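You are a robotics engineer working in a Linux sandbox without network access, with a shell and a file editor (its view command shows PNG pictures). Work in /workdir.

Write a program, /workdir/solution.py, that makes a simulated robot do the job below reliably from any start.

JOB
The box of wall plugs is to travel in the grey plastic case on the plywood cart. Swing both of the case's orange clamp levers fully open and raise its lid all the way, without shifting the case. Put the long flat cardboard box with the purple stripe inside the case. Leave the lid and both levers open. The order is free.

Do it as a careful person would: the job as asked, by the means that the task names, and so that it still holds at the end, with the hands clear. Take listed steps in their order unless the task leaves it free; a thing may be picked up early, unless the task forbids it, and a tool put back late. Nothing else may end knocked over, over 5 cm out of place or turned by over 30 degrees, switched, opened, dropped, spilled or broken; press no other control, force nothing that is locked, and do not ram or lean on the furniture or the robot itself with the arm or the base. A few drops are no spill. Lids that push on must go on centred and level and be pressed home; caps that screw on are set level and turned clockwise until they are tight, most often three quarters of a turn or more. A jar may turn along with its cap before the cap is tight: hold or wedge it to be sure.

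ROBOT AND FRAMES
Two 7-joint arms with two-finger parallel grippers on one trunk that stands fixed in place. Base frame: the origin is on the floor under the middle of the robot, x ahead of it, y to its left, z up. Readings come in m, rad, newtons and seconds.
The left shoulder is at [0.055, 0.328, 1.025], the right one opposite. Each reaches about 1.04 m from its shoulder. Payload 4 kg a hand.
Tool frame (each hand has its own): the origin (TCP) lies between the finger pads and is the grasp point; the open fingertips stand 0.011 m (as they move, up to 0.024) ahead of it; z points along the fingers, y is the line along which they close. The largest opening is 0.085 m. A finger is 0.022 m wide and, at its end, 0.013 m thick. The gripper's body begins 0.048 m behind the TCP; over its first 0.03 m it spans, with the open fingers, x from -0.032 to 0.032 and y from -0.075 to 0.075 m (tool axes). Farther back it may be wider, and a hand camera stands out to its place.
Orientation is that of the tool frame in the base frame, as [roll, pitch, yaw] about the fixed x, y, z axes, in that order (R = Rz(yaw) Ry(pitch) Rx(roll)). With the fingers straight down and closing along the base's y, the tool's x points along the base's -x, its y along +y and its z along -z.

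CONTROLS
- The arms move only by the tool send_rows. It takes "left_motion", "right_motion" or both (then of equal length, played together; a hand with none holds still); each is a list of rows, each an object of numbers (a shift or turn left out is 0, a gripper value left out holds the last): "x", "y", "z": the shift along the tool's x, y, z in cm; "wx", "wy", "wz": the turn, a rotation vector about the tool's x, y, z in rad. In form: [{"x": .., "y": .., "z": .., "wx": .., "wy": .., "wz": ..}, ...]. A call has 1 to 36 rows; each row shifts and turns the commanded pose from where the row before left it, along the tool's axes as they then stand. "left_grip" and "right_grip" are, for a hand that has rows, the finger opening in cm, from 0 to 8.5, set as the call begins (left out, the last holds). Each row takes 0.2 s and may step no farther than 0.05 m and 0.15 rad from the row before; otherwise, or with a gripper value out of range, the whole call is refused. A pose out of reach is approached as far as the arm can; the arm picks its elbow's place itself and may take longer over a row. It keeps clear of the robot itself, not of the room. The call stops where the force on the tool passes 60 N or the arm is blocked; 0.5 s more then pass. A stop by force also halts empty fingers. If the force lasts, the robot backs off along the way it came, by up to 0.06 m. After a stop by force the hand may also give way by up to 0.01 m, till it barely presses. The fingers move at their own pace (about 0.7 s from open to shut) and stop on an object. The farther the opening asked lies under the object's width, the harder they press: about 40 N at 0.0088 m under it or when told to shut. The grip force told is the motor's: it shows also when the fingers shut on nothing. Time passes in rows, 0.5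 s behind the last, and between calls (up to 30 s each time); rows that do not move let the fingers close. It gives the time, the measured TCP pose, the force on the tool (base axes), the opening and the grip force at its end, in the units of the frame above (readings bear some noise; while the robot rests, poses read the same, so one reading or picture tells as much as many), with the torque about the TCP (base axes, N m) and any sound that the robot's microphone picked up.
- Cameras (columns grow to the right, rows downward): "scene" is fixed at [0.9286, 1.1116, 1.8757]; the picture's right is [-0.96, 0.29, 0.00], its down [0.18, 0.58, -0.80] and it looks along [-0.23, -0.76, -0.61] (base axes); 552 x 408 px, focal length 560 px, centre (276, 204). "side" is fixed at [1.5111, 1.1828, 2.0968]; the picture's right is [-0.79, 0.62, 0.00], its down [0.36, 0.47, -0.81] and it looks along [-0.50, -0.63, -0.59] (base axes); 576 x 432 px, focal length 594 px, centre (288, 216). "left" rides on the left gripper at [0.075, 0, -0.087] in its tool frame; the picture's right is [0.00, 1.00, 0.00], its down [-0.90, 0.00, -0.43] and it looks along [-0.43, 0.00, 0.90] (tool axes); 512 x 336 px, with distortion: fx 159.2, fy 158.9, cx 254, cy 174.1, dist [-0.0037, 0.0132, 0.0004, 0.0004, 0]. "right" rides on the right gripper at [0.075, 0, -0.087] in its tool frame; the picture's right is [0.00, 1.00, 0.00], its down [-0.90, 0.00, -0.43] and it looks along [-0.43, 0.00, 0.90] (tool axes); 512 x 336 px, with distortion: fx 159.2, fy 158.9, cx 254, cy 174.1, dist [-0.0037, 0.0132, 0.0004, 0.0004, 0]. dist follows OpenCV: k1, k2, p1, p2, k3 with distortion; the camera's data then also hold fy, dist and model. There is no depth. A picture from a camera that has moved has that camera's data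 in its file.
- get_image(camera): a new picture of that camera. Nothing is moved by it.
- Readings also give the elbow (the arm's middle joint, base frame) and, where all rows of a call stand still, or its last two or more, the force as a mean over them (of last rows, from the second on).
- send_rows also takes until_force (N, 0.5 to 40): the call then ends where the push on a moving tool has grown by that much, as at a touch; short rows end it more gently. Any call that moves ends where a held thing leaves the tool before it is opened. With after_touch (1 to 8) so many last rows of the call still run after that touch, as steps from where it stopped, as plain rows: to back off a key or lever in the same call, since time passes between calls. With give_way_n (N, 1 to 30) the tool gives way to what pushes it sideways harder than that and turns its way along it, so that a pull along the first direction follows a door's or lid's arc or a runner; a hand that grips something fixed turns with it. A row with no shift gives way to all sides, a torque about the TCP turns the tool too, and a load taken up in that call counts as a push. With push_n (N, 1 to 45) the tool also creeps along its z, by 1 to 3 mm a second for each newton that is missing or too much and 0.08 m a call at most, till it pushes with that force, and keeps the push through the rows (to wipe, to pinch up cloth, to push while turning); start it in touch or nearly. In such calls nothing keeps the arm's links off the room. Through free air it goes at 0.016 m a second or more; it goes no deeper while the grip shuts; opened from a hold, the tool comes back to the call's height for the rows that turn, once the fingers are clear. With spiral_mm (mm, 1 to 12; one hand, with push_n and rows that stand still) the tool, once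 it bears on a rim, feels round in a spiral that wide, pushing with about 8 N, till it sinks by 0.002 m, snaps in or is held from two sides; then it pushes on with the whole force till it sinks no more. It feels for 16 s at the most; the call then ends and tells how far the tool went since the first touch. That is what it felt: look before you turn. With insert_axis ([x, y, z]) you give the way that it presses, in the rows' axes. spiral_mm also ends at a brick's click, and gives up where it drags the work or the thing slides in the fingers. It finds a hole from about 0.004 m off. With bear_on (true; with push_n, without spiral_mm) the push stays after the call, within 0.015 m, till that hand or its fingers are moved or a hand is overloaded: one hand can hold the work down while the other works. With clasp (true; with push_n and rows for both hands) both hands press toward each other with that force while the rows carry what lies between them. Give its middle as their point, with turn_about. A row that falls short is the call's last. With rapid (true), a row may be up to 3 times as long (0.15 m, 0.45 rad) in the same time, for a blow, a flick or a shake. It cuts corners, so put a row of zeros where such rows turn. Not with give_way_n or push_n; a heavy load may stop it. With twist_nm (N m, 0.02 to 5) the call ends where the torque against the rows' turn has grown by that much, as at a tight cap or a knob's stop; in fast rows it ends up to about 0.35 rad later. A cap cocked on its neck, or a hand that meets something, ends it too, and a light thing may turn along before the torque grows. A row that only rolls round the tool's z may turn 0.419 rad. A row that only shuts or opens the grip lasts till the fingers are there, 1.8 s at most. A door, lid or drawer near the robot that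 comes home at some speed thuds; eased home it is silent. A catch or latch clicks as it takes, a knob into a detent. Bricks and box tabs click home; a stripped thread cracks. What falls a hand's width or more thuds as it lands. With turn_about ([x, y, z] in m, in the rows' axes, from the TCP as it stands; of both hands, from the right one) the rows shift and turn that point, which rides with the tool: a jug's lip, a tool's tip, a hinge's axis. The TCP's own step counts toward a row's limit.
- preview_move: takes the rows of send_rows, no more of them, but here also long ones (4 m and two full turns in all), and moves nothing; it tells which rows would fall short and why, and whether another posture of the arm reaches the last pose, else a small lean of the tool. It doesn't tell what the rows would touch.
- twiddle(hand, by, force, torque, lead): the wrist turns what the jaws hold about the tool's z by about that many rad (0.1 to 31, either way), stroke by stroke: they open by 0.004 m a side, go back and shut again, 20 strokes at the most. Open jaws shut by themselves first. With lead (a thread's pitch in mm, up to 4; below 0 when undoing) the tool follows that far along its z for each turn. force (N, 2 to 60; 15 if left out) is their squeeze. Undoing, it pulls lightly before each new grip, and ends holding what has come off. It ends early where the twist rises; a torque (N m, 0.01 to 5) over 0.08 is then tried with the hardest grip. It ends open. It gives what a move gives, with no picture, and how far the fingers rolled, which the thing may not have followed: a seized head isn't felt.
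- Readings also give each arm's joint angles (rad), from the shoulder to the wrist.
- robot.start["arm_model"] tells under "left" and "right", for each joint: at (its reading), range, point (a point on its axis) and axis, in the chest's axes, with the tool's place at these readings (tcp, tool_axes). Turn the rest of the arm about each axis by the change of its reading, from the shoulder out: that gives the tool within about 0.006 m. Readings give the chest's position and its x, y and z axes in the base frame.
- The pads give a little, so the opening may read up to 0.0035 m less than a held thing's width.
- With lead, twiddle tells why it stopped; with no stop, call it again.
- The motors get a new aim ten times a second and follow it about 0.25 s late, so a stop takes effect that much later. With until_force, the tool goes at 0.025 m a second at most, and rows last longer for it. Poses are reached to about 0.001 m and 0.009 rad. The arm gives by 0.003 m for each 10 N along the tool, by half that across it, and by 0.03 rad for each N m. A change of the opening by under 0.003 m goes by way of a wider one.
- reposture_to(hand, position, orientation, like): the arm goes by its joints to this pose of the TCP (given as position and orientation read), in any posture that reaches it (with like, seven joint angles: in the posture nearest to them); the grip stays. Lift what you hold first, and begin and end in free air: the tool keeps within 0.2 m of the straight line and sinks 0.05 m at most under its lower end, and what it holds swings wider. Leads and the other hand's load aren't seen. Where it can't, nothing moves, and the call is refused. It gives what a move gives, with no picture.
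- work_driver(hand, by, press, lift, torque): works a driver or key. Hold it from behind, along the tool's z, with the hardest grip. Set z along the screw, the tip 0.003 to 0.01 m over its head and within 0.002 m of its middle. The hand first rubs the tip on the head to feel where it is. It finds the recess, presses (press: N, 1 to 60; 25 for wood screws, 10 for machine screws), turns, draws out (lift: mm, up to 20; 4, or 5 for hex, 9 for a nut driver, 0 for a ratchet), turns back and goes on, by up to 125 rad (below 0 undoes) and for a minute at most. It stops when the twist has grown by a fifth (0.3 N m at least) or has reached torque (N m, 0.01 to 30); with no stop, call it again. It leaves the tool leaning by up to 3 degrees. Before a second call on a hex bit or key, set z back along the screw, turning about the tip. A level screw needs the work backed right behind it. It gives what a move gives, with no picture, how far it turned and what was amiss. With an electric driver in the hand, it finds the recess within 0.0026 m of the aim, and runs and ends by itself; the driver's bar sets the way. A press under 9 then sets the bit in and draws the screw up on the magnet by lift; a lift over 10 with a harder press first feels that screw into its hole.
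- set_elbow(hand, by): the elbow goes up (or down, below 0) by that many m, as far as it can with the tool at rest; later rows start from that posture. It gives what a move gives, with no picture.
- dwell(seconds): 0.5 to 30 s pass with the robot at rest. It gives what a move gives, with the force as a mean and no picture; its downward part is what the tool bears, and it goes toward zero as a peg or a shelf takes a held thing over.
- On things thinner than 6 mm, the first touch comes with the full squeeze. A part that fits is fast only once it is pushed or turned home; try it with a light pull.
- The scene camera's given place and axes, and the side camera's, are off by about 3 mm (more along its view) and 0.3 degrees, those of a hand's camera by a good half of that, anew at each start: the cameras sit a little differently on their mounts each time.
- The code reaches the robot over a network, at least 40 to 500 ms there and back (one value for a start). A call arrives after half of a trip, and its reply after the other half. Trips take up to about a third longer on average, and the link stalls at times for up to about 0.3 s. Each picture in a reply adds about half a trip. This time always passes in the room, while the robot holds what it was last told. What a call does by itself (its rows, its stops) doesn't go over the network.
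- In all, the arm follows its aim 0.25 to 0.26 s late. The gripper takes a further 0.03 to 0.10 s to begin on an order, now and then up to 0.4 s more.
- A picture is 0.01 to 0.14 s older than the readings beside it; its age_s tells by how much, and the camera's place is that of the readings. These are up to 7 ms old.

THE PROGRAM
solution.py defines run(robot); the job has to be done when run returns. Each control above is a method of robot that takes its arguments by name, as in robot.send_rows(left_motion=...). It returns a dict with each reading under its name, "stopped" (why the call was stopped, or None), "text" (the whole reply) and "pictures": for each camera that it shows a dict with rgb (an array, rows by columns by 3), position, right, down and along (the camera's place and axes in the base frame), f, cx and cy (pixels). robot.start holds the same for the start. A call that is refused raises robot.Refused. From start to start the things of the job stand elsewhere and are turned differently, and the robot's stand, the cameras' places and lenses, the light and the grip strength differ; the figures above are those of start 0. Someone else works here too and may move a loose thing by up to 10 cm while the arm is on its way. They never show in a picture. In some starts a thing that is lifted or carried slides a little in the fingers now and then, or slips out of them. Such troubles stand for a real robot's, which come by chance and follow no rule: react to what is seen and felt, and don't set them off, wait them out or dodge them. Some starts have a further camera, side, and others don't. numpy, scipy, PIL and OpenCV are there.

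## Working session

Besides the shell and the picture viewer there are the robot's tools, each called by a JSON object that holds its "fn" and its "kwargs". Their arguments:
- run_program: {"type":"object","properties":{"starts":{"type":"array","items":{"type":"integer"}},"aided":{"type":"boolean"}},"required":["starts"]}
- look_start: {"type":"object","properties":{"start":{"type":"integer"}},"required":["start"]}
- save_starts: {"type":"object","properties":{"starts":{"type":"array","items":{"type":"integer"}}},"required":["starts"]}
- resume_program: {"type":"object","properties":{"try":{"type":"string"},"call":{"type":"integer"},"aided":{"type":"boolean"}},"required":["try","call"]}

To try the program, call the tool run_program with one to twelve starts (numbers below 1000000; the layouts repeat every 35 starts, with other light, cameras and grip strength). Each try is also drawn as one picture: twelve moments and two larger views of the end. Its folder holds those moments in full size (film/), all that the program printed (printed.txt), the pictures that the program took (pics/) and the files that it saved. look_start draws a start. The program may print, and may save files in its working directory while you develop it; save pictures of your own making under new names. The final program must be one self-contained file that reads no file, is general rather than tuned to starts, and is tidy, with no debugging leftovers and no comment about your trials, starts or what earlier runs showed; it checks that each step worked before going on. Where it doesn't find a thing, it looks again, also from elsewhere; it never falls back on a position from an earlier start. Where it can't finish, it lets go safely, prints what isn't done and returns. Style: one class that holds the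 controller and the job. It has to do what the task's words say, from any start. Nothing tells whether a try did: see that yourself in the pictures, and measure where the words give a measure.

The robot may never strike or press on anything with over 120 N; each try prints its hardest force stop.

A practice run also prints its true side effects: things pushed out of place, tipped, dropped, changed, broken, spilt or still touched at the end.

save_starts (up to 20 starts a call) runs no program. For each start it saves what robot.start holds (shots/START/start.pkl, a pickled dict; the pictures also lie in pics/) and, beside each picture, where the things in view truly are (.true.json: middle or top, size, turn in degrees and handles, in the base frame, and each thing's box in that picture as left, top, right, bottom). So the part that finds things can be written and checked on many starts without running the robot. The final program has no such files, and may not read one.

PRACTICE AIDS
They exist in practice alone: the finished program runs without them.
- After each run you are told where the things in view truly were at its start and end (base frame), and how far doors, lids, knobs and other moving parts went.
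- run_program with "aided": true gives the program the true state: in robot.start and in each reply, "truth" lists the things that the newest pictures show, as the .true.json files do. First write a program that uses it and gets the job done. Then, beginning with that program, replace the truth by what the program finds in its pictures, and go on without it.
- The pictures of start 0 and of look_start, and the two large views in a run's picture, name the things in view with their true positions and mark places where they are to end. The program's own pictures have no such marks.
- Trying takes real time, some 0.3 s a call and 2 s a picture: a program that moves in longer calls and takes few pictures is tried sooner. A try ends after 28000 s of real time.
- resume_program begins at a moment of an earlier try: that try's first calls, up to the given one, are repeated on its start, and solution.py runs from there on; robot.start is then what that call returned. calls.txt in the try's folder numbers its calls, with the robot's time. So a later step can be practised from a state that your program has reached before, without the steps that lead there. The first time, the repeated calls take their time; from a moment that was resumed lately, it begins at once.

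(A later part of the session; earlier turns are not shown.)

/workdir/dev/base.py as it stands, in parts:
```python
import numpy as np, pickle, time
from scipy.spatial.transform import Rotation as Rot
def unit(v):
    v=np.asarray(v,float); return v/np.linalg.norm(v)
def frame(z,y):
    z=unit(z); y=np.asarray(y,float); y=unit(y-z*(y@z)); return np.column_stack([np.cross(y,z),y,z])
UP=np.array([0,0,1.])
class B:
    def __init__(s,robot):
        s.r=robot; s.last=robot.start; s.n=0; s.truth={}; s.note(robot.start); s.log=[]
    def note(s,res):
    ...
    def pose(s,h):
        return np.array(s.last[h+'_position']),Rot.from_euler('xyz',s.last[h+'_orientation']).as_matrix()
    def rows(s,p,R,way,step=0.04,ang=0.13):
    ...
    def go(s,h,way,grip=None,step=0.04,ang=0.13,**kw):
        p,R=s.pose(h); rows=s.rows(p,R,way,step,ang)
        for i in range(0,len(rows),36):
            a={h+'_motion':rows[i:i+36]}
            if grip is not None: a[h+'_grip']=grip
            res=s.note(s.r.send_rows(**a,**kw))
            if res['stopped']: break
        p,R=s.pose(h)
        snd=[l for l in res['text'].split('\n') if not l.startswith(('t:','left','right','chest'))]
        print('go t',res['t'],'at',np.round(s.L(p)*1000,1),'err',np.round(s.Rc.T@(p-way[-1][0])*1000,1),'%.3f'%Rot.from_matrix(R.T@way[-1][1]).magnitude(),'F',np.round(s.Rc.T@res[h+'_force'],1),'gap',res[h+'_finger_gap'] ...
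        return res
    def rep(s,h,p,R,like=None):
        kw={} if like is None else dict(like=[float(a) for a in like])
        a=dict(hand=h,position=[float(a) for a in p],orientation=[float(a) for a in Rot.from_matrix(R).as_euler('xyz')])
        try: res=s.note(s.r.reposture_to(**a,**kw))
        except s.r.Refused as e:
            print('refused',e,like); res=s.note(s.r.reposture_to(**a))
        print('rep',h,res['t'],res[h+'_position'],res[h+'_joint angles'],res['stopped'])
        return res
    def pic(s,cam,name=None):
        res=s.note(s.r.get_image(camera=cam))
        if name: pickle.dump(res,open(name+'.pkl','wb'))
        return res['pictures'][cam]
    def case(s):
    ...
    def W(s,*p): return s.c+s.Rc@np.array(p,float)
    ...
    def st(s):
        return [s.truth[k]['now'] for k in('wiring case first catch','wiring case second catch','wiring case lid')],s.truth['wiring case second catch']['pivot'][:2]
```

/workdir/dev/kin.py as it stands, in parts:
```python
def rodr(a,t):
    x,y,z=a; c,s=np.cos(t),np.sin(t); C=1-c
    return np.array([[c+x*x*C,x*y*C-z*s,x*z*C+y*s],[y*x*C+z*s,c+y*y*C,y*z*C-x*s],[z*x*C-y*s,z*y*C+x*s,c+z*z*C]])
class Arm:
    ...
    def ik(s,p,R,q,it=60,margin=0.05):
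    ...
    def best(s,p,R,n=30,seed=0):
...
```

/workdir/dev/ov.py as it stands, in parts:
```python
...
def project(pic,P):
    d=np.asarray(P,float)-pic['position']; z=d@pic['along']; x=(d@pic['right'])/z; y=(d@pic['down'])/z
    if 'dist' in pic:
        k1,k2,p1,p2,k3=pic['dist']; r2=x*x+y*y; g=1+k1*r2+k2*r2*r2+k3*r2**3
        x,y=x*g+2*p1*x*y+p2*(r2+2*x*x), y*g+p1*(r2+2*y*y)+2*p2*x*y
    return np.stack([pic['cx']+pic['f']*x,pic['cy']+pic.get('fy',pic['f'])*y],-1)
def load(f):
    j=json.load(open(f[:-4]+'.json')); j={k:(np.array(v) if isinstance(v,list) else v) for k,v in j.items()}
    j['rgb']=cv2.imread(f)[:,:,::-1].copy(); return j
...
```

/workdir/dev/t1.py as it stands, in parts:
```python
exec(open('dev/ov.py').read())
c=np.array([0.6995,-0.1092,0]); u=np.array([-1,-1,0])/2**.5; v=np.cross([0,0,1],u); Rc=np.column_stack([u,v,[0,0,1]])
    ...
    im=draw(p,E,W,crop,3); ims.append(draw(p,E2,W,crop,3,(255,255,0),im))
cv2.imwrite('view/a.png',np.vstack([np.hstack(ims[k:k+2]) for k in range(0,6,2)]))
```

```bash
cd /workdir; python3 - <<'E'
s=open('/workdir/dev/base.py').read()
s=s.replace("s.log=[]","s.cmd={h:s.pose(h) for h in('left','right')}")
s=s.replace("p,R=s.pose(h); rows=s.rows(p,R,way,step,ang)","p,R=s.cmd[h]; rows=s.rows(p,R,way,step,ang)+[{}]*kw.pop('still',0)")
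s=s.replace("        p,R=s.pose(h)\n        snd","        p,R=s.pose(h)\n        s.cmd[h]=way[-1] if not res['stopped'] else (p,way[-1][1] if Rot.from_matrix(R.T@way[-1][1]).magnitude()<0.02 else R)\n        snd")
s=s.replace("        print('rep'","        s.cmd[h]=(p,R)\n        print('rep'")
s=s.replace("snd or '')","[a[:70] for a in snd] or '')")
s=s.replace(",s.truth['wiring case second catch']['pivot'][:2]",",s.truth['wiring case second catch']['pivot'][:2]")
open('/workdir/dev/base.py','w').write(s)
E
cat > dev/e2.py <<'E'
def run(robot):
    b=B(robot); b.case()
    h='right'; A=Arm(robot.start,h)
    R=frame(-UP,-b.v if frame(-UP,-b.v)[:,0]@b.u>0 else b.v)
    p=b.W(0.1,-0.05,1.1)
    b.rep(h,p,R,A.ik(p,R,b.last['right_joint angles']))
    b.go(h,[(b.W(0.144,-0.108,1.02),R)],grip=0)
    b.go(h,[(b.W(0.144,-0.108,1.007),R)],step=0.003)
    for k in range(1,12):
        b.go(h,[(b.W(0.144+0.002*k,-0.108,1.007),R)],still=2)
    b.go(h,[(b.cmd[h][0]+UP*0.03,R)])
    b.pic(h); print(b.st())
E
cat dev/base.py dev/kin.py dev/e2.py > solution.py
```

```text
(no output)
```

{"fn": "run_program", "kwargs": {"starts": [3], "aided": true}}

```text
start 3: the program ran to its end; ended at 32 s after 16 calls; force stops 0; side effects: case elec lid was not taken as far as it goes; picture: runs/007_start3/film.png
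truly, at the start (base frame, m): wiring case first catch middle [0.526, -0.13, 0.959], turned to 0.0 degrees (shut 0.0, open 80.0); wiring case second catch middle [0.679, -0.283, 0.959], turned to 0.0 degrees (shut 0.0, open 80.0); wiring case lid middle [0.699, -0.109, 0.978], turned to -0.0 degrees (shut 0.0, open 105.0); wall plug box middle [0.896, 0.372, 1.026], turned 175.0 degrees; cover cap bag middle [0.559, 0.345, 0.974]; hinge pack middle [0.546, 0.338, 0.921], turned -139.0 degrees; fittings carton middle [0.59, 0.286, 0.929], turned -139.0 degrees; lid middle [0.694, 0.281, 1.08], turned -135.0 degrees; shelf pin bag middle [0.578, 0.189, 0.901]; hand wipe tub middle [0.694, 0.281, 0.982], turned -135.0 degrees; spirit level middle [0.612, 0.619, 0.914], turned -132.0 degrees
truly, at the end (base frame, m): wiring case first catch middle [0.519, -0.137, 0.957], turned to 24.7 degrees (shut 0.0, open 80.0); wiring case second catch middle [0.679, -0.283, 0.959], turned to 0.0 degrees (shut 0.0, open 80.0); wiring case lid middle [0.699, -0.109, 0.978], turned to -0.0 degrees (shut 0.0, open 105.0); wall plug box middle [0.896, 0.372, 1.026], turned 175.0 degrees; wiring case middle [0.7, -0.109, 0.922], turned -45.0 degrees; cover cap bag middle [0.559, 0.345, 0.974]; hinge pack middle [0.546, 0.338, 0.921], turned -139.0 degrees; fittings carton middle [0.59, 0.286, 0.929], turned -139.0 degrees; lid middle [0.694, 0.281, 1.08], turned -135.0 degrees; shelf pin bag middle [0.578, 0.189, 0.901]; hand wipe tub middle [0.694, 0.281, 0.982], turned -135.0 degrees; spirit level middle [0.612, 0.619, 0.914], turned -132.0 degrees; plastic packer middle [0.778, 0.156, 0.883], turned -120.0 degrees
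truly, parts that move: wiring case first catch turns from 0 (shut) to 80 (open) degrees: 0 at the start, 0 to 24.7 on the way, 24.7 at the end; wiring case second catch turns from 0 (shut) to 80 (open) degrees: 0 at the start, 0 to 0 on the way, 0 at the end; wiring case lid turns from 0 (shut) to 105 (open) degrees: -0 at the start, -0 to -0 on the way, -0 at the end
rep right 14.7 [0.5933, -0.1453, 1.0999] [0.564, 0.675, 0.609, 0.782, -0.368, 1.765, -2.491] None
go t 16.1 at [ 144.5 -108.  1020.7] err [ 0.5 -0.   0.7] 0.003 F [ 0.6 -0.6  0.3] gap 0.0 ([0.0, 0.0, -0.0], [0.679, -0.283]) 
go t 17.7 at [ 144.1 -108.5 1010.9] err [ 0.1 -0.5  3.9] 0.003 F [0.2 0.2 7.4] gap 0.0 ([-0.0, 0.0, -0.0], [0.679, -0.283]) 
go t 18.9 at [ 144.2 -108.4 1010.8] err [-1.8 -0.4  3.8] 0.005 F [ 0.6 -1.5  7.6] gap 0.0 ([0.0, 0.0, -0.0], [0.679, -0.283]) 
go t 20.1 at [ 146.7 -108.4 1010.8] err [-1.3 -0.4  3.8] 0.007 F [-1.2 -0.6  6.9] gap 0.0 ([2.6, 0.0, -0.0], [0.679, -0.283]) 
go t 21.3 at [ 149.1 -108.4 1010.8] err [-0.9 -0.4  3.8] 0.007 F [-1.5 -0.1  7.4] gap 0.0 ([5.2, 0.0, -0.0], [0.679, -0.283]) 
go t 22.6 at [ 150.6 -108.5 1010.8] err [-1.4 -0.5  3.8] 0.005 F [-0.6  0.3  6.8] gap 0.0 ([7.0, 0.0, -0.0], [0.679, -0.283]) 
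go t 23.8 at [ 153.4 -108.3 1010.3] err [-0.6 -0.3  3.3] 0.004 F [ 0.2 -1.3  7.5] gap 0.0 ([10.0, 0.0, -0.0], [0.679, -0.283]) 
go t 25.0 at [ 155.3 -108.5 1010.3] err [-0.7 -0.5  3.3] 0.004 F [-0.3 -1.4  7.6] gap 0.0 ([12.1, 0.0, -0.0], [0.679, -0.283]) 
go t 26.2 at [ 158.1 -108.4 1009.9] err [ 0.1 -0.4  2.9] 0.003 F [-0.3 -0.6  5.3] gap 0.0 ([15.4, 0.0, -0.0], [0.679, -0.283]) 
go t 27.4 at [ 159.6 -108.4 1009.3] err [-0.4 -0.4  2.3] 0.004 F [-0.1 -1.   4.5] gap 0.0 ([17.1, 0.0, -0.0], [0.679, -0.283]) 
go t 28.7 at [ 162.  -108.4 1008.9] err [ 0.  -0.4  1.9] 0.004 F [ 0.5 -1.5  4.7] gap 0.0 ([19.8, 0.0, -0.0], [0.679, -0.283]) 
go t 29.9 at [ 163.7 -108.3 1008.5] err [-0.3 -0.3  1.5] 0.004 F [ 1.  -0.6  2.4] gap 0.0 ([21.7, -0.0, -0.0], [0.679, -0.283]) 
go t 31.1 at [ 167.  -107.6 1007.2] err [1.  0.4 0.2] 0.004 F [ 0.5 -0.1  0.3] gap 0.0 ([24.7, 0.0, -0.0], [0.679, -0.283]) 
go t 31.9 at [ 165.5 -107.6 1036.4] err [-0.5  0.4 -0.6] 0.002 F [ 0.1 -1.   0.3] gap 0.0 ([24.7, 0.0, -0.0], [0.679, -0.283]) 
([24.7, 0.0, -0.0], [0.679, -0.283])
```

```bash
cd /workdir; cat > dev/e2.py <<'E'
def run(robot):
    b=B(robot); b.case()
    h='right'; A=Arm(robot.start,h)
    R=frame(-UP,-b.v if frame(-UP,-b.v)[:,0]@b.u>0 else b.v)
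    p=b.W(0.1,-0.05,1.1)
    b.rep(h,p,R,A.ik(p,R,b.last['right_joint angles']))
    for v in(-0.108,0.108):
        b.go(h,[(b.W(0.144,v,1.02),R)],grip=0)
        b.go(h,[(b.W(0.144,v,1.007),R)],step=0.004)
        def pt(t,d):
            t=np.radians(t); return b.W(0.137+0.051*np.sin(t)-0.005*np.cos(t)+0.012*np.cos(t),v,0.935+0.051*np.cos(t)+0.005*np.sin(t)+0.024-d)
        b.go(h,[(pt(t,0.004),R) for t in range(5,41,5)])
        b.go(h,[(pt(t,0.002),R) for t in range(45,76,5)])
        b.go(h,[(pt(80,0.001),R)],still=2)
        b.go(h,[(pt(80,0.003),R)],still=2)
        b.go(h,[(b.W(0.18,v,1.04),R)])
    b.pic(h)
    # lid: finger tilted 45 deg pointing inwards, closing direction across
    R=frame(-UP-b.u,np.cross(b.v,-UP-b.u)); 
    R0=b.cmd[h][1]
    R=frame(-UP*0.6-b.u,R0[:,1])
    tip=lambda u,z: b.W(u,0,z)-R[:,2]*0.024
    b.go(h,[(tip(0.18,1.03),R)])
    b.go(h,[(tip(0.16,0.955),R)])
    b.go(h,[(tip(0.13,0.955),R)],step=0.004,until_force=2)
    p=b.cmd[h][0]+b.u*0.002
    b.go(h,[(p,R)])
    for k in range(1,7):
        b.go(h,[(p+UP*0.008*k,R)],still=3,step=0.004)
    b.pic(h)
    b.go(h,[(b.cmd[h][0]+b.u*0.03,R)],step=0.005,still=4)
    b.pic(h); print(b.st())
E
cat dev/base.py dev/kin.py dev/e2.py > solution.py
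```

```text
(no output)
```

{"fn": "run_program", "kwargs": {"starts": [3], "aided": true}}

```text
start 3: the program ran to its end; ended at 57 s after 29 calls; force stops 0; side effects: case elec lid was not taken as far as it goes; picture: runs/008_start3/film.png
truly, at the start (base frame, m): wiring case first catch middle [0.526, -0.13, 0.959], turned to 0.0 degrees (shut 0.0, open 80.0); wiring case second catch middle [0.679, -0.283, 0.959], turned to 0.0 degrees (shut 0.0, open 80.0); wiring case lid middle [0.699, -0.109, 0.978], turned to -0.0 degrees (shut 0.0, open 105.0); wall plug box middle [0.896, 0.372, 1.026], turned 175.0 degrees; cover cap bag middle [0.559, 0.345, 0.974]; hinge pack middle [0.546, 0.338, 0.921], turned -139.0 degrees; fittings carton middle [0.59, 0.286, 0.929], turned -139.0 degrees; lid middle [0.694, 0.281, 1.08], turned -135.0 degrees; shelf pin bag middle [0.578, 0.189, 0.901]; hand wipe tub middle [0.694, 0.281, 0.982], turned -135.0 degrees; spirit level middle [0.612, 0.619, 0.914], turned -132.0 degrees
truly, at the end (base frame, m): wiring case first catch middle [0.516, -0.141, 0.939], turned to 80.0 degrees (shut 0.0, open 80.0); wiring case second catch middle [0.668, -0.295, 0.939], turned to 80.0 degrees (shut 0.0, open 80.0); wiring case lid middle [0.706, -0.105, 0.978], turned to -0.0 degrees (shut 0.0, open 105.0); wall plug box middle [0.896, 0.372, 1.026], turned 175.0 degrees; wiring case middle [0.707, -0.104, 0.922], turned -45.0 degrees; cover cap bag middle [0.559, 0.345, 0.974]; hinge pack middle [0.546, 0.338, 0.921], turned -139.0 degrees; fittings carton middle [0.59, 0.286, 0.929], turned -139.0 degrees; lid middle [0.694, 0.281, 1.08], turned -135.0 degrees; shelf pin bag middle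 [0.578, 0.189, 0.901]; hand wipe tub middle [0.694, 0.281, 0.982], turned -135.0 degrees; spirit level middle [0.612, 0.619, 0.914], turned -132.0 degrees
truly, parts that move: wiring case first catch turns from 0 (shut) to 80 (open) degrees: 0 at the start, 0 to 80 on the way, 80 at the end; wiring case second catch turns from 0 (shut) to 80 (open) degrees: 0 at the start, 0 to 80 on the way, 80 at the end; wiring case lid turns from 0 (shut) to 105 (open) degrees: -0 at the start, -0 to 8.2 on the way, -0 at the end; sander switch slides from 0 (shut) to 14 (open) mm: 0 at the start, 0 to 0 on the way, 0 at the end
gap 0.0 ([80.0, 0.0, -0.0], [0.681, -0.28]) 
go t 27.1 at [ 145.3  109.7 1019.6] err [ 1.3  1.7 -0.4] 0.002 F [-0.4 -0.1  0.5] gap 0.0 ([80.0, 0.0, -0.0], [0.681, -0.28]) 
go t 28.6 at [ 145.2  109.2 1010.7] err [1.2 1.2 3.7] 0.007 F [-0.1  1.6  5.2] gap 0.0 ([80.0, 0.1, -0.0], [0.681, -0.28]) 
go t 30.8 at [176.5 108.2 999.8] err [1.4 0.2 2.5] 0.003 F [ 2.1 -1.2  3.4] gap 0.0 ([80.0, 37.2, -0.0], [0.681, -0.28]) 
go t 32.8 at [191.  109.1 975.3] err [2.9 1.1 0.3] 0.007 F [3.7 1.1 0.9] gap 0.0 ([80.0, 71.7, -0.0], [0.683, -0.279]) 
go t 34.0 at [190.7 109.2 971. ] err [ 2.3  1.2 -0.8] 0.006 F [ 3.  -0.2 -0.2] gap 0.0 ([80.0, 78.1, -0.0], [0.684, -0.278]) ['heard: click']
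go t 35.2 at [191.2 108.8 969.8] err [2.8 0.8 0. ] 0.005 F [2.9 0.8 0.5] gap 0.0 ([80.0, 79.7, -0.0], [0.685, -0.278]) 
go t 36.4 at [ 179.   108.1 1040.8] err [-1.   0.1  0.8] 0.002 F [ 0.1  0.8 -0.3] gap 0.0 ([80.0, 79.9, -0.0], [0.685, -0.278]) 
go t 38.9 at [ 2.0050e+02 -1.0000e-01  1.0424e+03] err [-0.1 -0.1  0.1] 0.001 F [-0.4  0.1  0.8] gap 0.0 ([80.0, 79.9, -0.0], [0.685, -0.278]) 
go t 40.0 at [ 1.800e+02 -6.000e-01  9.665e+02] err [-0.6 -0.6 -0.8] 0.002 F [0.1 0.3 0.1] gap 0.0 ([80.0, 79.9, -0.0], [0.685, -0.278]) 
go t 42.2 at [ 1.502e+02 -7.000e-01  9.665e+02] err [-0.4 -0.7 -0.8] 0.002 F [0.1 0.4 0.9] gap 0.0 ([80.0, 79.9, -0.0], [0.685, -0.278]) 
go t 43.0 at [153.   -1.1 967.6] err [ 0.4 -1.1  0.3] 0.002 F [-0.8  0.   0. ] gap 0.0 ([80.0, 79.9, -0.0], [0.685, -0.278]) 
go t 44.9 at [ 1.540e+02 -2.000e-01  9.746e+02] err [ 1.4 -0.2 -0.7] 0.003 F [ 0.8 -0.3  0.2] gap 0.0 ([80.0, 79.9, 0.0], [0.685, -0.278]) 
go t 46.7 at [1.540e+02 2.000e-01 9.822e+02] err [ 1.4  0.2 -1.1] 0.003 F [ 0.6 -0.5 -1.6] gap 0.0 ([80.0, 80.0, 1.5], [0.685, -0.278]) 
go t 48.5 at [1.540e+02 3.000e-01 9.906e+02] err [ 1.4  0.3 -0.7] 0.002 F [ 0.4 -0.3 -1.5] gap 0.0 ([80.0, 80.0, 3.3], [0.685, -0.278]) 
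go t 50.3 at [ 1.531e+02 -1.000e-01  9.987e+02] err [ 0.5 -0.1 -0.6] 0.002 F [ 1.6 -0.1 -1.3] gap 0.0 ([80.0, 80.0, 4.9], [0.685, -0.278]) 
go t 52.1 at [1.5400e+02 4.0000e-01 1.0073e+03] err [ 1.4  0.4 -0. ] 0.002 F [ 1.2 -0.5  0.1] gap 0.0 ([80.0, 80.0, 6.5], [0.685, -0.278]) 
go t 54.0 at [1.5350e+02 3.0000e-01 1.0157e+03] err [0.9 0.3 0.4] 0.003 F [ 0.3 -0.3 -1.2] gap 0.0 ([80.0, 80.0, 8.2], [0.685, -0.278]) 
go t 56.8 at [ 1.841e+02 -1.000e-01  1.016e+03] err [ 1.6 -0.1  0.7] 0.002 F [-0.1 -0.6  0.2] gap 0.0 ([80.0, 80.0, -0.0], [0.685, -0.278]) ['heard: thud']
([80.0, 80.0, -0.0], [0.685, -0.278])
```

```bash
cd /workdir; sed -i 's/^import numpy as np, pickle, time/import numpy as np, pickle, time\nnp.set_printoptions(suppress=True,linewidth=200)/' dev/base.py; cat > dev/e3.py <<'E'
def run(robot):
    b=B(robot); b.case()
    h='right'; A=Arm(robot.start,h)
    import io,contextlib
    out=[]
    with contextlib.redirect_stdout(io.StringIO()) as buf:
        back=unit([-1,0.25*-1,0]); side=np.cross(UP,-back)
        tgt=b.W(0.07,-0.04,0.99)
        for mode,grip,angs in [('y',0,[0,15,30,45,60,70]),('x',0,[10,20,30,40,50,60,70]),('x',8.5,[70,60,50,40,30,20,10,0]),('x',3.0,[20,40,60])]:
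            for i,a in enumerate(angs):
                t=np.radians(a); z=-UP*np.cos(t)-back*np.sin(t)
                R=frame(z,-side) if mode=='y' else frame(z,np.cross(z,side))
                p=tgt+UP*(0.075 if grip>1 else 0.05)
                if i==0 and (mode=='y' or a==10):
                    b.go(h,[(b.cmd[h][0]+UP*0.05,b.cmd[h][1])])
                    if mode=='y':
                        R=frame(z,side); q=A.ik(p+UP*0.04,R,b.last['right_joint angles']); b.rep(h,p+UP*0.04,R,q)
                if mode=='y':
                    R=frame(z,side) if a==0 else frame(z,side)
                b.go(h,[(p+UP*0.02,R),(p,R)],grip=grip) if not (mode=='y' and a>40) else None
                if mode=='y' and a>40: continue
                r=b.go(h,[(p-UP*0.08,R)],step=0.004,until_force=2.5)
                pp,RR=b.pose(h)
                out.append((mode,grip,a,np.round(-RR[2],3),round(1000*(pp[2]-0.99),1),r['right_force'],r['right_finger_gap'],bool(r['stopped'])))
                b.go(h,[(p+UP*0.02,R)])
    for o in out: print(o)
    open('log.txt','w').write(buf.getvalue())
    # look at the right gripper with the left camera
    for k,(g,flip) in enumerate([(0,0),(3,0),(8.5,0),(0,1),(8.5,1)]):
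        R=frame(-UP,[1,0,0] if not flip else [0,1,0]); p=np.array([0.45,-0.05,1.15])
        if k==0:
            b.go(h,[(b.cmd[h][0]+UP*0.08,b.cmd[h][1])]); 
            if b.cmd[h][1][:,1]@R[:,1]<0: sg=-1
            else: sg=1
        R=frame(-UP,sg*R[:,1] if not flip else R[:,1])
        b.go(h,[(p,R)],grip=g,still=3)
        if k==0:
            Rl=frame([0,-np.cos(0.444),np.sin(0.444)],[1,0,0]); 
            if Rl[2,0]<0: Rl=frame(Rl[:,2],[-1,0,0])
            Rl=frame([0,-1,0],Rl[:,1]); pl=np.array([0.45,0.03,1.16])
            Al=Arm(robot.start,'left'); b.rep('left',pl+[0,0.1,0],Rl,Al.best(pl+[0,0.1,0],Rl)); b.go('left',[(pl,Rl)],until_force=4)
        r=b.pic('left',f'g_{k}'); pickle.dump(b.last,open(f'gl_{k}.pkl','wb'))
E
cat dev/base.py dev/kin.py dev/e3.py > solution.py
```

```text
(no output)
```

{"fn": "run_program", "kwargs": {"starts": [3], "aided": true}}

```text
start 3: the program ran to its end; ended at 146 s after 79 calls; force stops 0; side effects: case elec lid was not taken as far as it goes; picture: runs/009_start3/film.png
truly, at the start (base frame, m): wiring case first catch middle [0.526, -0.13, 0.959], turned to 0.0 degrees (shut 0.0, open 80.0); wiring case second catch middle [0.679, -0.283, 0.959], turned to 0.0 degrees (shut 0.0, open 80.0); wiring case lid middle [0.699, -0.109, 0.978], turned to -0.0 degrees (shut 0.0, open 105.0); wall plug box middle [0.896, 0.372, 1.026], turned 175.0 degrees; cover cap bag middle [0.559, 0.345, 0.974]; hinge pack middle [0.546, 0.338, 0.921], turned -139.0 degrees; fittings carton middle [0.59, 0.286, 0.929], turned -139.0 degrees; lid middle [0.694, 0.281, 1.08], turned -135.0 degrees; shelf pin bag middle [0.578, 0.189, 0.901]; hand wipe tub middle [0.694, 0.281, 0.982], turned -135.0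 degrees; spirit level middle [0.612, 0.619, 0.914], turned -132.0 degrees
truly, at the end (base frame, m): wiring case first catch middle [0.526, -0.13, 0.959], turned to 0.0 degrees (shut 0.0, open 80.0); wiring case second catch middle [0.679, -0.283, 0.959], turned to 0.0 degrees (shut 0.0, open 80.0); wiring case lid middle [0.699, -0.109, 0.978], turned to -0.0 degrees (shut 0.0, open 105.0); wall plug box middle [0.896, 0.372, 1.026], turned 175.0 degrees; shelf pin bag middle [0.578, 0.189, 0.901]; wiring case middle [0.7, -0.109, 0.922], turned -45.0 degrees; lid middle [0.694, 0.281, 1.08], turned -135.0 degrees; cover cap bag middle [0.559, 0.345, 0.974]; fittings carton middle [0.59, 0.286, 0.929], turned -139.0 degrees; hand wipe tub middle [0.694, 0.281, 0.982], turned -135.0 degrees; hinge pack middle [0.546, 0.338, 0.921], turned -139.0 degrees; plastic packer middle [0.778, 0.156, 0.883], turned -120.0 degrees
truly, parts that move: wiring case first catch turns from 0 (shut) to 80 (open) degrees: 0 at the start, 0 to 0 on the way, 0 at the end; wiring case second catch turns from 0 (shut) to 80 (open) degrees: 0 at the start, 0 to 0 on the way, 0 at the end; wiring case lid turns from 0 (shut) to 105 (open) degrees: -0 at the start, -0 to -0 on the way, -0 at the end; sander switch slides from 0 (shut) to 14 (open) mm: 0 at the start, 0 to 0 on the way, 0 at the end
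, 0.0002, True)
('x', 0, 60, array([-0.001, -0.865,  0.501]), np.float64(25.7), [-0.1, -0.8, 1.2], 0.0002, True)
('x', 0, 70, array([ 0.002, -0.94 ,  0.342]), np.float64(29.1), [-0.6, 0.2, 0.5], 0.0002, True)
('x', 8.5, 70, array([-0.001, -0.937,  0.349]), np.float64(60.1), [-0.3, -0.4, 0.9], 0.0852, True)
('x', 8.5, 60, array([-0.002, -0.867,  0.498]), np.float64(50.4), [0.8, -0.1, 0.3], 0.0852, True)
('x', 8.5, 50, array([ 0.001, -0.766,  0.643]), np.float64(46.1), [1.8, -0.5, 0.3], 0.0852, True)
('x', 8.5, 40, array([-0.   , -0.642,  0.767]), np.float64(40.5), [0.9, -0.5, 0.7], 0.0852, True)
('x', 8.5, 30, array([ 0.004, -0.497,  0.868]), np.float64(33.9), [0.7, -1.0, 0.6], 0.0852, True)
('x', 8.5, 20, array([-0.002, -0.339,  0.941]), np.float64(26.4), [-0.1, 0.3, 1.0], 0.0852, True)
('x', 8.5, 10, array([ 0.002, -0.171,  0.985]), np.float64(18.2), [0.1, 0.4, 0.9], 0.0852, True)
('x', 8.5, 0, array([-0.001,  0.002,  1.   ]), np.float64(9.9), [-0.3, -0.7, 0.4], 0.0852, True)
('x', 3.0, 20, array([ 0.001, -0.338,  0.941]), np.float64(28.7), [0.6, 0.3, 1.0], 0.0301, True)
('x', 3.0, 40, array([-0.001, -0.644,  0.765]), np.float64(32.6), [0.8, 0.1, 1.0], 0.0301, True)
('x', 3.0, 60, array([ 0.   , -0.864,  0.503]), np.float64(38.0), [-0.5, 1.0, 0.8], 0.0301, True)
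go t 116.3 at [  68.8  -40.4 1166.5] err [-1.2 -0.4  1.5] 0.004 F [-0.6  0.7  0.3] gap 0.0301 ([0.0, 0.0, -0.0], [0.679, -0.283]) 
go t 119.4 at [ 133.6 -217.4 1149.5] err [-0.5  1.1 -0.5] 0.003 F [-0.4 -0.8  0. ] gap 0.0001 ([0.0, 0.0, -0.0], [0.679, -0.283]) 
rep left 130.2 [0.4497, 0.1299, 1.16] [-0.407, 0.497, -0.182, 1.929, 1.813, -1.669, -0.723] None
go t 134.8 at [  76.2 -274.  1158.6] err [-1.3  1.1 -1.4] 0.003 F [-0.3  0.  -0.1] gap 0.0854 ([0.0, 0.0, -0.0], [0.679, -0.283]) 
go t 136.8 at [ 133.6 -217.4 1149.5] err [-0.5  1.1 -0.5] 0.003 F [-0.4  0.9  0.1] gap 0.0299 ([0.0, 0.0, -0.0], [0.679, -0.283]) 
go t 139.0 at [ 133.6 -217.4 1149.5] err [-0.5  1.1 -0.5] 0.003 F [-0.3 -0.7 -0.3] gap 0.0846 ([0.0, 0.0, -0.0], [0.679, -0.283]) 
go t 143.0 at [ 132.6 -217.7 1149.4] err [-1.5  0.8 -0.6] 0.002 F [0.1 0.1 0.8] gap 0.0002 ([0.0, 0.0, -0.0], [0.679, -0.283]) 
go t 145.4 at [ 132.6 -217.7 1149.4] err [-1.5  0.8 -0.6] 0.002 F [ 0.   0.6 -0.1] gap 0.0848 ([0.0, 0.0, -0.0], [0.679, -0.283])
```

```bash
cd /workdir; head -12 runs/009_start3/printed.txt; cat > dev/t2.py <<'E'
exec(open('dev/ov.py').read())
from scipy.spatial.transform import Rotation as Rot
ims=[]
for k in range(5):
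    pic=pickle.load(open(f'runs/009_start3/g_{k}.pkl','rb'))['pictures']['left']; l=pickle.load(open(f'runs/009_start3/gl_{k}.pkl','rb'))
    p=np.array(l['right_position']); R=Rot.from_euler('xyz',l['right_orientation']).as_matrix()
    # rectify on the plane through the tool axis that faces the camera
    c=R.T@(pic['position']-p); ax=1 if abs(c[0])>abs(c[1]) else 0
    print(k,c)
    S=2.5; a,z=np.meshgrid(np.arange(-120,120,1/S),np.arange(-230,40,1/S))
    P=np.zeros(a.shape+(3,)); P[...,ax]=a/1000; P[...,2]=z/1000
    if ax==1: P[...,0]=np.sign(c[0])*0.013
    q=project(pic,P@R.T+p).astype(np.float32)
    im=cv2.remap(pic['rgb'][:,:,::-1],q[...,0],q[...,1],cv2.INTER_CUBIC); im=(255*(im/255.)**0.55).astype(np.uint8)
    for g in range(-120,120,20): cv2.line(im,(int((g+120)*S),0),(int((g+120)*S),999),(0,200,0) if g else (0,0,255),1)
    for g in range(-220,40,20): cv2.line(im,(0,int((g+230)*S)),(999,int((g+230)*S)),(0,200,0) if g else (0,0,255),1); cv2.putText(im,str(g),(2,int((g+230)*S)-2),0,0.4,(0,255,255),1)
    ims.append(im)
ims.append(ims[0]*0)
cv2.imwrite('view/a.png',np.vstack([np.hstack(ims[:3]),np.hstack(ims[3:])]))
E
python3 dev/t2.py
```

```text
('y', 0, 0, array([-0.004, -0.002,  1.   ]), np.float64(22.8), [-1.0, 1.0, 0.9], 0.0002, True)
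('y', 0, 15, array([ 0.254, -0.002,  0.967]), np.float64(25.0), [-0.5, 0.3, 1.5], 0.0002, True)
('y', 0, 30, array([ 0.499, -0.001,  0.867]), np.float64(25.0), [-1.0, -0.7, 0.7], 0.0002, True)
('x', 0, 10, array([-0.001, -0.174,  0.985]), np.float64(23.5), [-0.7, -0.1, 1.5], 0.0002, True)
('x', 0, 20, array([-0.002, -0.337,  0.942]), np.float64(23.9), [-0.3, 0.0, 1.1], 0.0002, True)
('x', 0, 30, array([ 0.002, -0.5  ,  0.866]), np.float64(23.6), [0.0, -0.4, 1.0], 0.0002, True)
('x', 0, 40, array([-0.002, -0.642,  0.767]), np.float64(22.8), [-0.5, -0.4, 0.1], 0.0002, True)
('x', 0, 50, array([ 0.002, -0.765,  0.644]), np.float64(21.6), [-0.2, 0.7, 0.5], 0.0002, True)
('x', 0, 60, array([-0.001, -0.865,  0.501]), np.float64(25.7), [-0.1, -0.8, 1.2], 0.0002, True)
('x', 0, 70, array([ 0.002, -0.94 ,  0.342]), np.float64(29.1), [-0.6, 0.2, 0.5], 0.0002, True)
('x', 8.5, 70, array([-0.001, -0.937,  0.349]), np.float64(60.1), [-0.3, -0.4, 0.9], 0.0852, True)
('x', 8.5, 60, array([-0.002, -0.867,  0.498]), np.float64(50.4), [0.8, -0.1, 0.3], 0.0852, True)
0 [ 0.16809906 -0.0006042  -0.08379976]
1 [ 0.16819878 -0.00070452 -0.08389972]
2 [ 0.16819878 -0.00070452 -0.08389972]
3 [ 0.00078245  0.16716484 -0.08426717]
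4 [ 0.00088245  0.16716468 -0.08426727]
```

View /workdir/view/a.png

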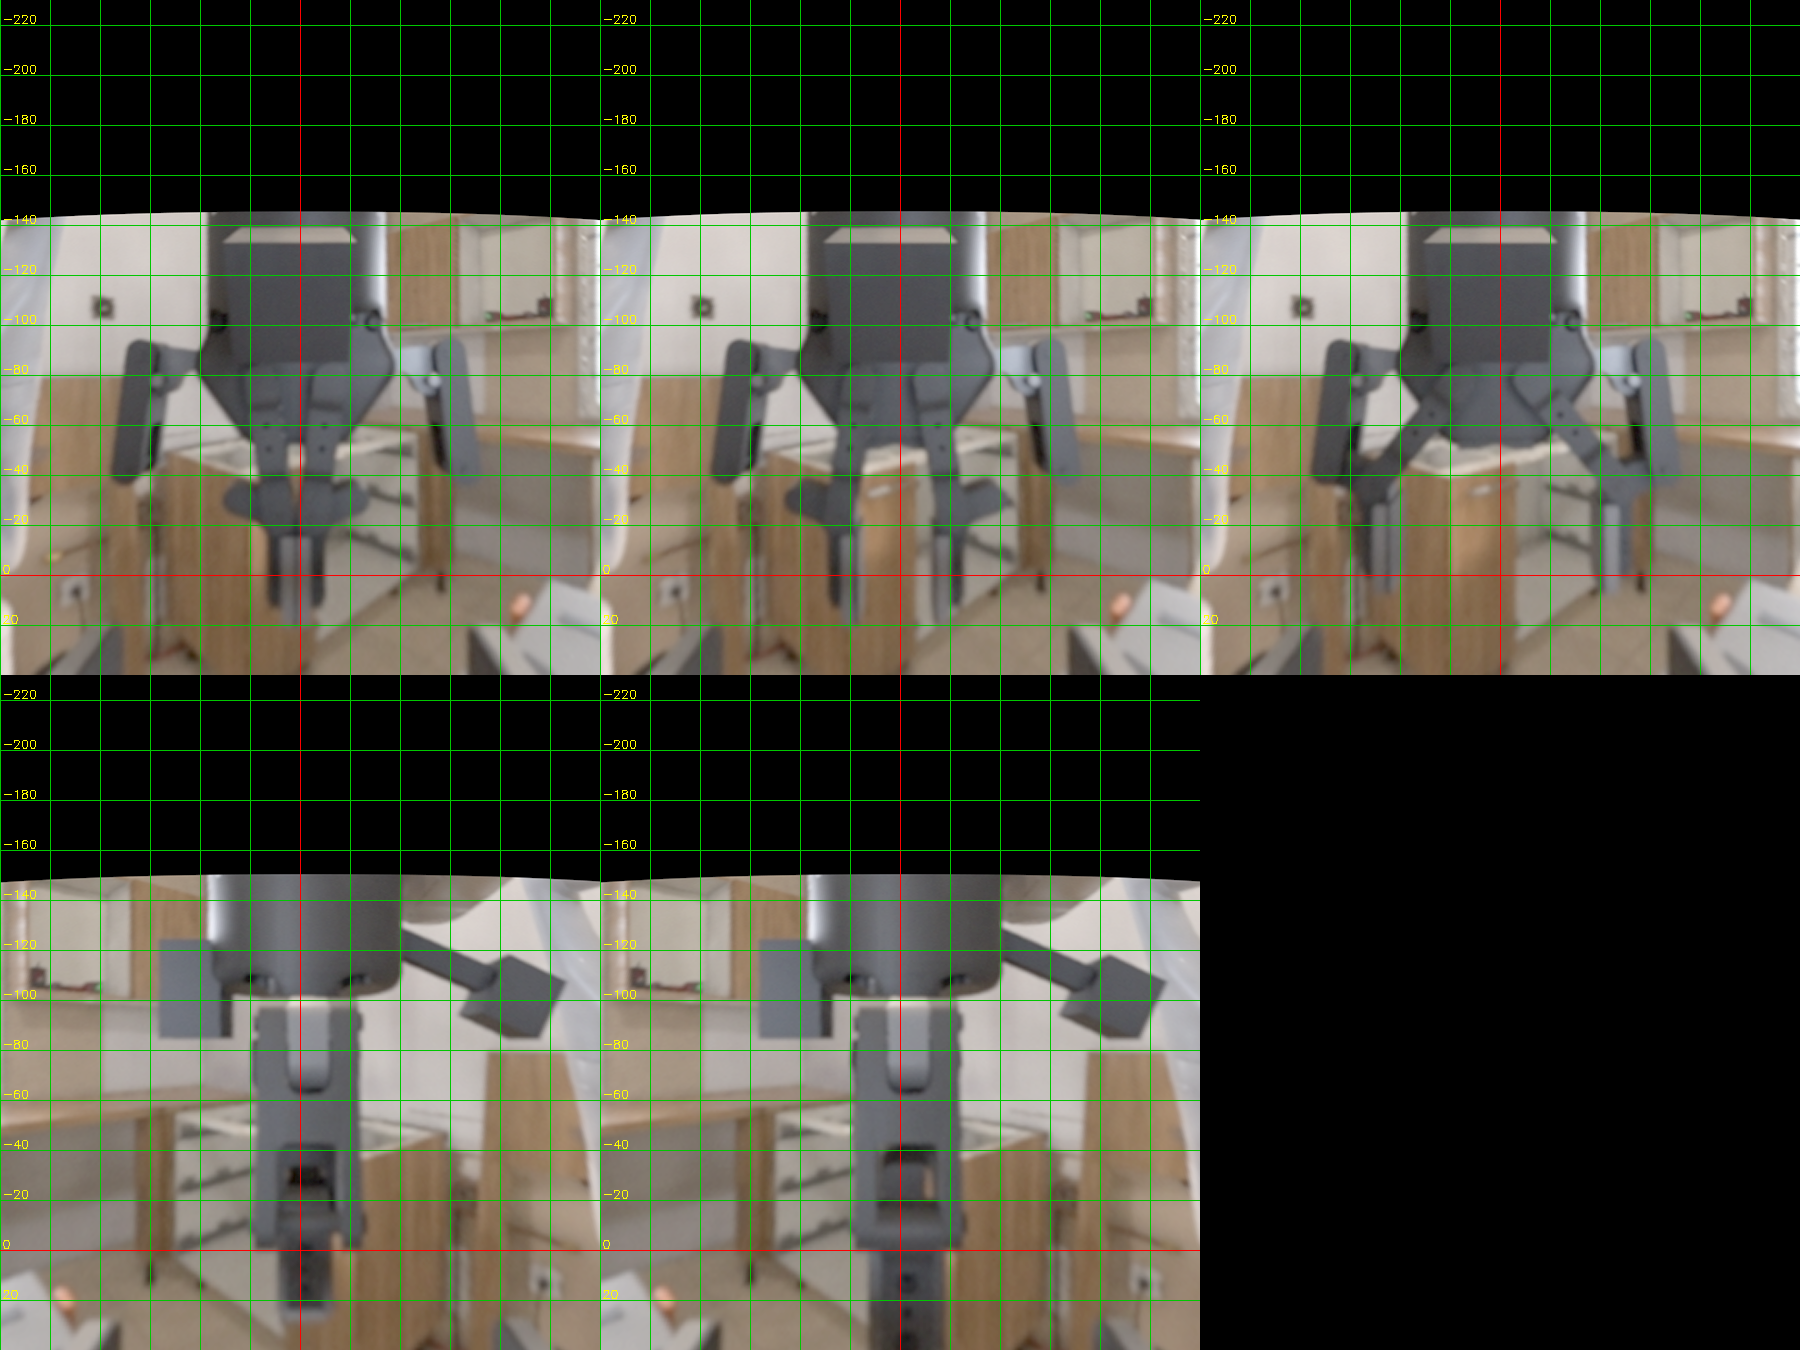

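```bash
cd /workdir; cat > dev/e4.py <<'E'
def boxpts(lo,hi,d=0.001):
    g=[np.linspace(a,b,max(2,int(round((b-a)/d))+1)) for a,b in zip(lo,hi)]
    P=np.stack(np.meshgrid(*g,indexing='ij'),-1).reshape(-1,3)
    return P[((P==lo)|(P==hi)).any(1)]
def run(robot):
    b=B(robot); b.case()
    h='right'; A=Arm(robot.start,h)
    R=frame(-UP,-b.v if frame(-UP,-b.v)[:,0]@b.u>0 else b.v)
    p=b.W(0.1,-0.05,1.1)
    b.rep(h,p,R,A.ik(p,R,b.last['right_joint angles']))
    for v in(-0.108,0.108):
        b.go(h,[(b.W(0.144,v,1.02),R)],grip=0)
        b.go(h,[(b.W(0.144,v,1.007),R)],step=0.004)
        def pt(t,d):
            t=np.radians(t); return b.W(0.137+0.051*np.sin(t)-0.005*np.cos(t)+0.012,v,0.935+0.051*np.cos(t)+0.005*np.sin(t)+0.023-d)
        b.go(h,[(pt(t,0.003 if t<25 else 0.002),R) for t in range(5,41,5)])
        def p2(t):
            t=np.radians(t); return b.W(0.137+0.044*np.sin(t)-0.005*np.cos(t)-0.011,v,0.935+0.044*np.cos(t)+0.005*np.sin(t)+0.023)
        b.go(h,[(b.cmd[h][0]+UP*0.008,R),(p2(36)+UP*0.012,R)])
        b.go(h,[(p2(t),R) for t in range(40,76,5)])
        b.go(h,[(p2(80),R)],still=2)
        b.go(h,[(p2(83),R)],still=2)
        b.go(h,[(b.W(0.18,v,1.04),R)])
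    b.go(h,[(b.W(0.22,0,1.1),R)],grip=8.5)
    F=np.vstack([boxpts((-.011,.0425,-.0275),(.011,.05,.0099)),boxpts((-.008,.05,-.0275),(.008,.056,.0047))])
    H=np.array([-0.134,0,0.977])
    def pose(phi,pitch,c=0.003,drop=0):
        t=np.radians(pitch); Rl=frame([-np.cos(t),0,-np.sin(t)],[0,0,-1])
        L=rodr([0,-1,0],np.radians(phi)); P=F@(L.T@Rl).T
        du=0.13+c-P[:,0].min(); m=P[:,0]+du<0.144; dz=0.977-P[m,2].max()-drop
        return b.W(*(H+L@(np.array([du,0,dz])-H))),b.Rc@Rl
    p,R=pose(0,20,0.04,0.006)
    b.rep(h,p+UP*0.05,R,A.best(p+UP*0.05,R))
    b.go(h,[(p,R)]); b.go(h,[pose(0,20,0.003,0.006)],step=0.01)
    pit=lambda f:max(0,20-f/3)-max(0,f-85)*-1
    last=0
    for f in (30,45,60,70,80,86,90,94,98,102,105):
        b.go(h,[pose(a,pit(a)) for a in np.linspace(last,f,max(2,int((f-last)/3)+1))[1:]],still=3); last=f
        b.go(h,[pose(f-3,pit(f))],still=4)
    b.go(h,[(b.cmd[h][0]+b.u*0.15,b.cmd[h][1])])
    b.pic('scene'); b.pic('side'); b.pic(h)
E
cat dev/base.py dev/kin.py dev/e4.py > solution.py
```

```text
(no output)
```

{"fn": "run_program", "kwargs": {"starts": [3], "aided": true}}

```text
start 3: the program crashed; ended at 40 s after 18 calls; force stops 0; side effects: case elec lid was not taken as far as it goes; picture: runs/010_start3/film.png
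truly, at the start (base frame, m): wiring case first catch middle [0.526, -0.13, 0.959], turned to 0.0 degrees (shut 0.0, open 80.0); wiring case second catch middle [0.679, -0.283, 0.959], turned to 0.0 degrees (shut 0.0, open 80.0); wiring case lid middle [0.699, -0.109, 0.978], turned to -0.0 degrees (shut 0.0, open 105.0); wall plug box middle [0.896, 0.372, 1.026], turned 175.0 degrees; cover cap bag middle [0.559, 0.345, 0.974]; hinge pack middle [0.546, 0.338, 0.921], turned -139.0 degrees; fittings carton middle [0.59, 0.286, 0.929], turned -139.0 degrees; lid middle [0.694, 0.281, 1.08], turned -135.0 degrees; shelf pin bag middle [0.578, 0.189, 0.901]; hand wipe tub middle [0.694, 0.281, 0.982], turned -135.0 degrees; spirit level middle [0.612, 0.619, 0.914], turned -132.0 degrees
truly, at the end (base frame, m): wiring case first catch middle [0.509, -0.146, 0.939], turned to 80.0 degrees (shut 0.0, open 80.0); wiring case second catch middle [0.662, -0.299, 0.939], turned to 80.0 degrees (shut 0.0, open 80.0); wiring case lid middle [0.699, -0.109, 0.978], turned to -0.0 degrees (shut 0.0, open 105.0); wall plug box middle [0.896, 0.372, 1.026], turned 175.0 degrees; cover cap bag middle [0.559, 0.345, 0.974]; hinge pack middle [0.546, 0.338, 0.921], turned -139.0 degrees; wiring case middle [0.7, -0.109, 0.922], turned -45.0 degrees; fittings carton middle [0.59, 0.286, 0.929], turned -139.0 degrees; lid middle [0.694, 0.281, 1.08], turned -135.0 degrees; shelf pin bag middle [0.578, 0.189, 0.901]; hand wipe tub middle [0.694, 0.281, 0.982], turned -135.0 degrees; spirit level middle [0.612, 0.619, 0.914], turned -132.0 degrees
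truly, parts that move: wiring case first catch turns from 0 (shut) to 80 (open) degrees: 0 at the start, 0 to 80 on the way, 80 at the end; wiring case second catch turns from 0 (shut) to 80 (open) degrees: 0 at the start, 0 to 80 on the way, 80 at the end; wiring case lid turns from 0 (shut) to 105 (open) degrees: -0 at the start, -0 to -0 on the way, -0 at the end; sander switch slides from 0 (shut) to 14 (open) mm: 0 at the start, 0 to 0 on the way, 0 at the end
973.3] err [ 0.2 -0.1 -0.9] 0.004 F [-0.4  0.7  0.4] gap 0.0 ([79.9, 0.0, -0.0], [0.679, -0.283]) ['heard: click']
go t 24.2 at [ 168.2 -107.8  971.2] err [-0.2  0.2  0.6] 0.003 F [-0.6  0.7  1.8] gap 0.0 ([80.0, 0.0, -0.0], [0.679, -0.283]) 
go t 25.5 at [ 168.4 -107.8  971.2] err [-0.6  0.2  2.9] 0.004 F [-1.8 -1.6  7.6] gap 0.0 ([80.0, 0.0, -0.0], [0.679, -0.283]) 
go t 26.5 at [ 182.4 -109.8 1038.9] err [ 2.4 -1.8 -1.1] 0.004 F [ 0.7 -0.   0.4] gap 0.0 ([80.0, 0.0, -0.0], [0.679, -0.283]) 
go t 28.3 at [ 144.4  107.8 1018.7] err [ 0.4 -0.2 -1.3] 0.004 F [-0.4 -0.8  0. ] gap 0.0 ([80.0, 0.0, -0.0], [0.679, -0.283]) 
go t 29.7 at [ 144.3  107.6 1010.8] err [ 0.3 -0.4  3.8] 0.005 F [-0.2 -0.2  5.8] gap 0.0 ([80.0, -0.0, -0.0], [0.679, -0.283]) 
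go t 32.0 at [ 179.1  107.6 1000.6] err [ 1.1 -0.4  2.3] 0.002 F [ 2.8 -1.5  4.3] gap 0.0 ([80.0, 40.9, -0.0], [0.679, -0.283]) 
go t 33.0 at [ 148.3  106.8 1008.1] err [ 0.5 -1.2 -0.4] 0.003 F [-0.2  0.4 -0.1] gap 0.0 ([80.0, 40.7, -0.0], [0.679, -0.283]) 
go t 35.2 at [168.2 107.2 974.3] err [ 1.  -0.8  0.1] 0.002 F [ 0.2  0.2 -0.6] gap 0.0 ([80.0, 79.9, -0.0], [0.679, -0.283]) ['heard: click']
go t 36.5 at [169.1 107.8 971.5] err [ 0.6 -0.2  0.9] 0.002 F [-0.3  0.7  3. ] gap 0.0 ([80.0, 80.0, -0.0], [0.679, -0.283]) 
go t 37.7 at [169.1 107.8 971.5] err [ 0.  -0.2  3.2] 0.002 F [-0.3 -0.4  5.7] gap 0.0 ([80.0, 80.0, -0.0], [0.679, -0.283]) 
go t 38.7 at [ 180.2  107.3 1039.9] err [ 0.2 -0.7 -0.1] 0.003 F [-0.  -0.7 -1.5] gap 0.0 ([80.0, 80.0, -0.0], [0.679, -0.283]) 
go t 40.2 at [ 220.7   -2.2 1099.3] err [ 0.7 -2.2 -0.7] 0.006 F [-0.5 -0.9 -1.2] gap 0.0852 ([80.0, 80.0, -0.0], [0.679, -0.283]) 
Traceback (most recent call last):
  File "solution.py", line 135, in run
    p,R=pose(0,20,0.04,0.006)
        ~~~~^^^^^^^^^^^^^^^^^
  File "solution.py", line 133, in pose
    du=0.13+c-P[:,0].min(); m=P[:,0]+du<0.144; dz=0.977-P[m,2].max()-drop
                                                        ~~~~~~~~~~^^
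ValueError: zero-size array to reduction operation maximum which has no identity
```

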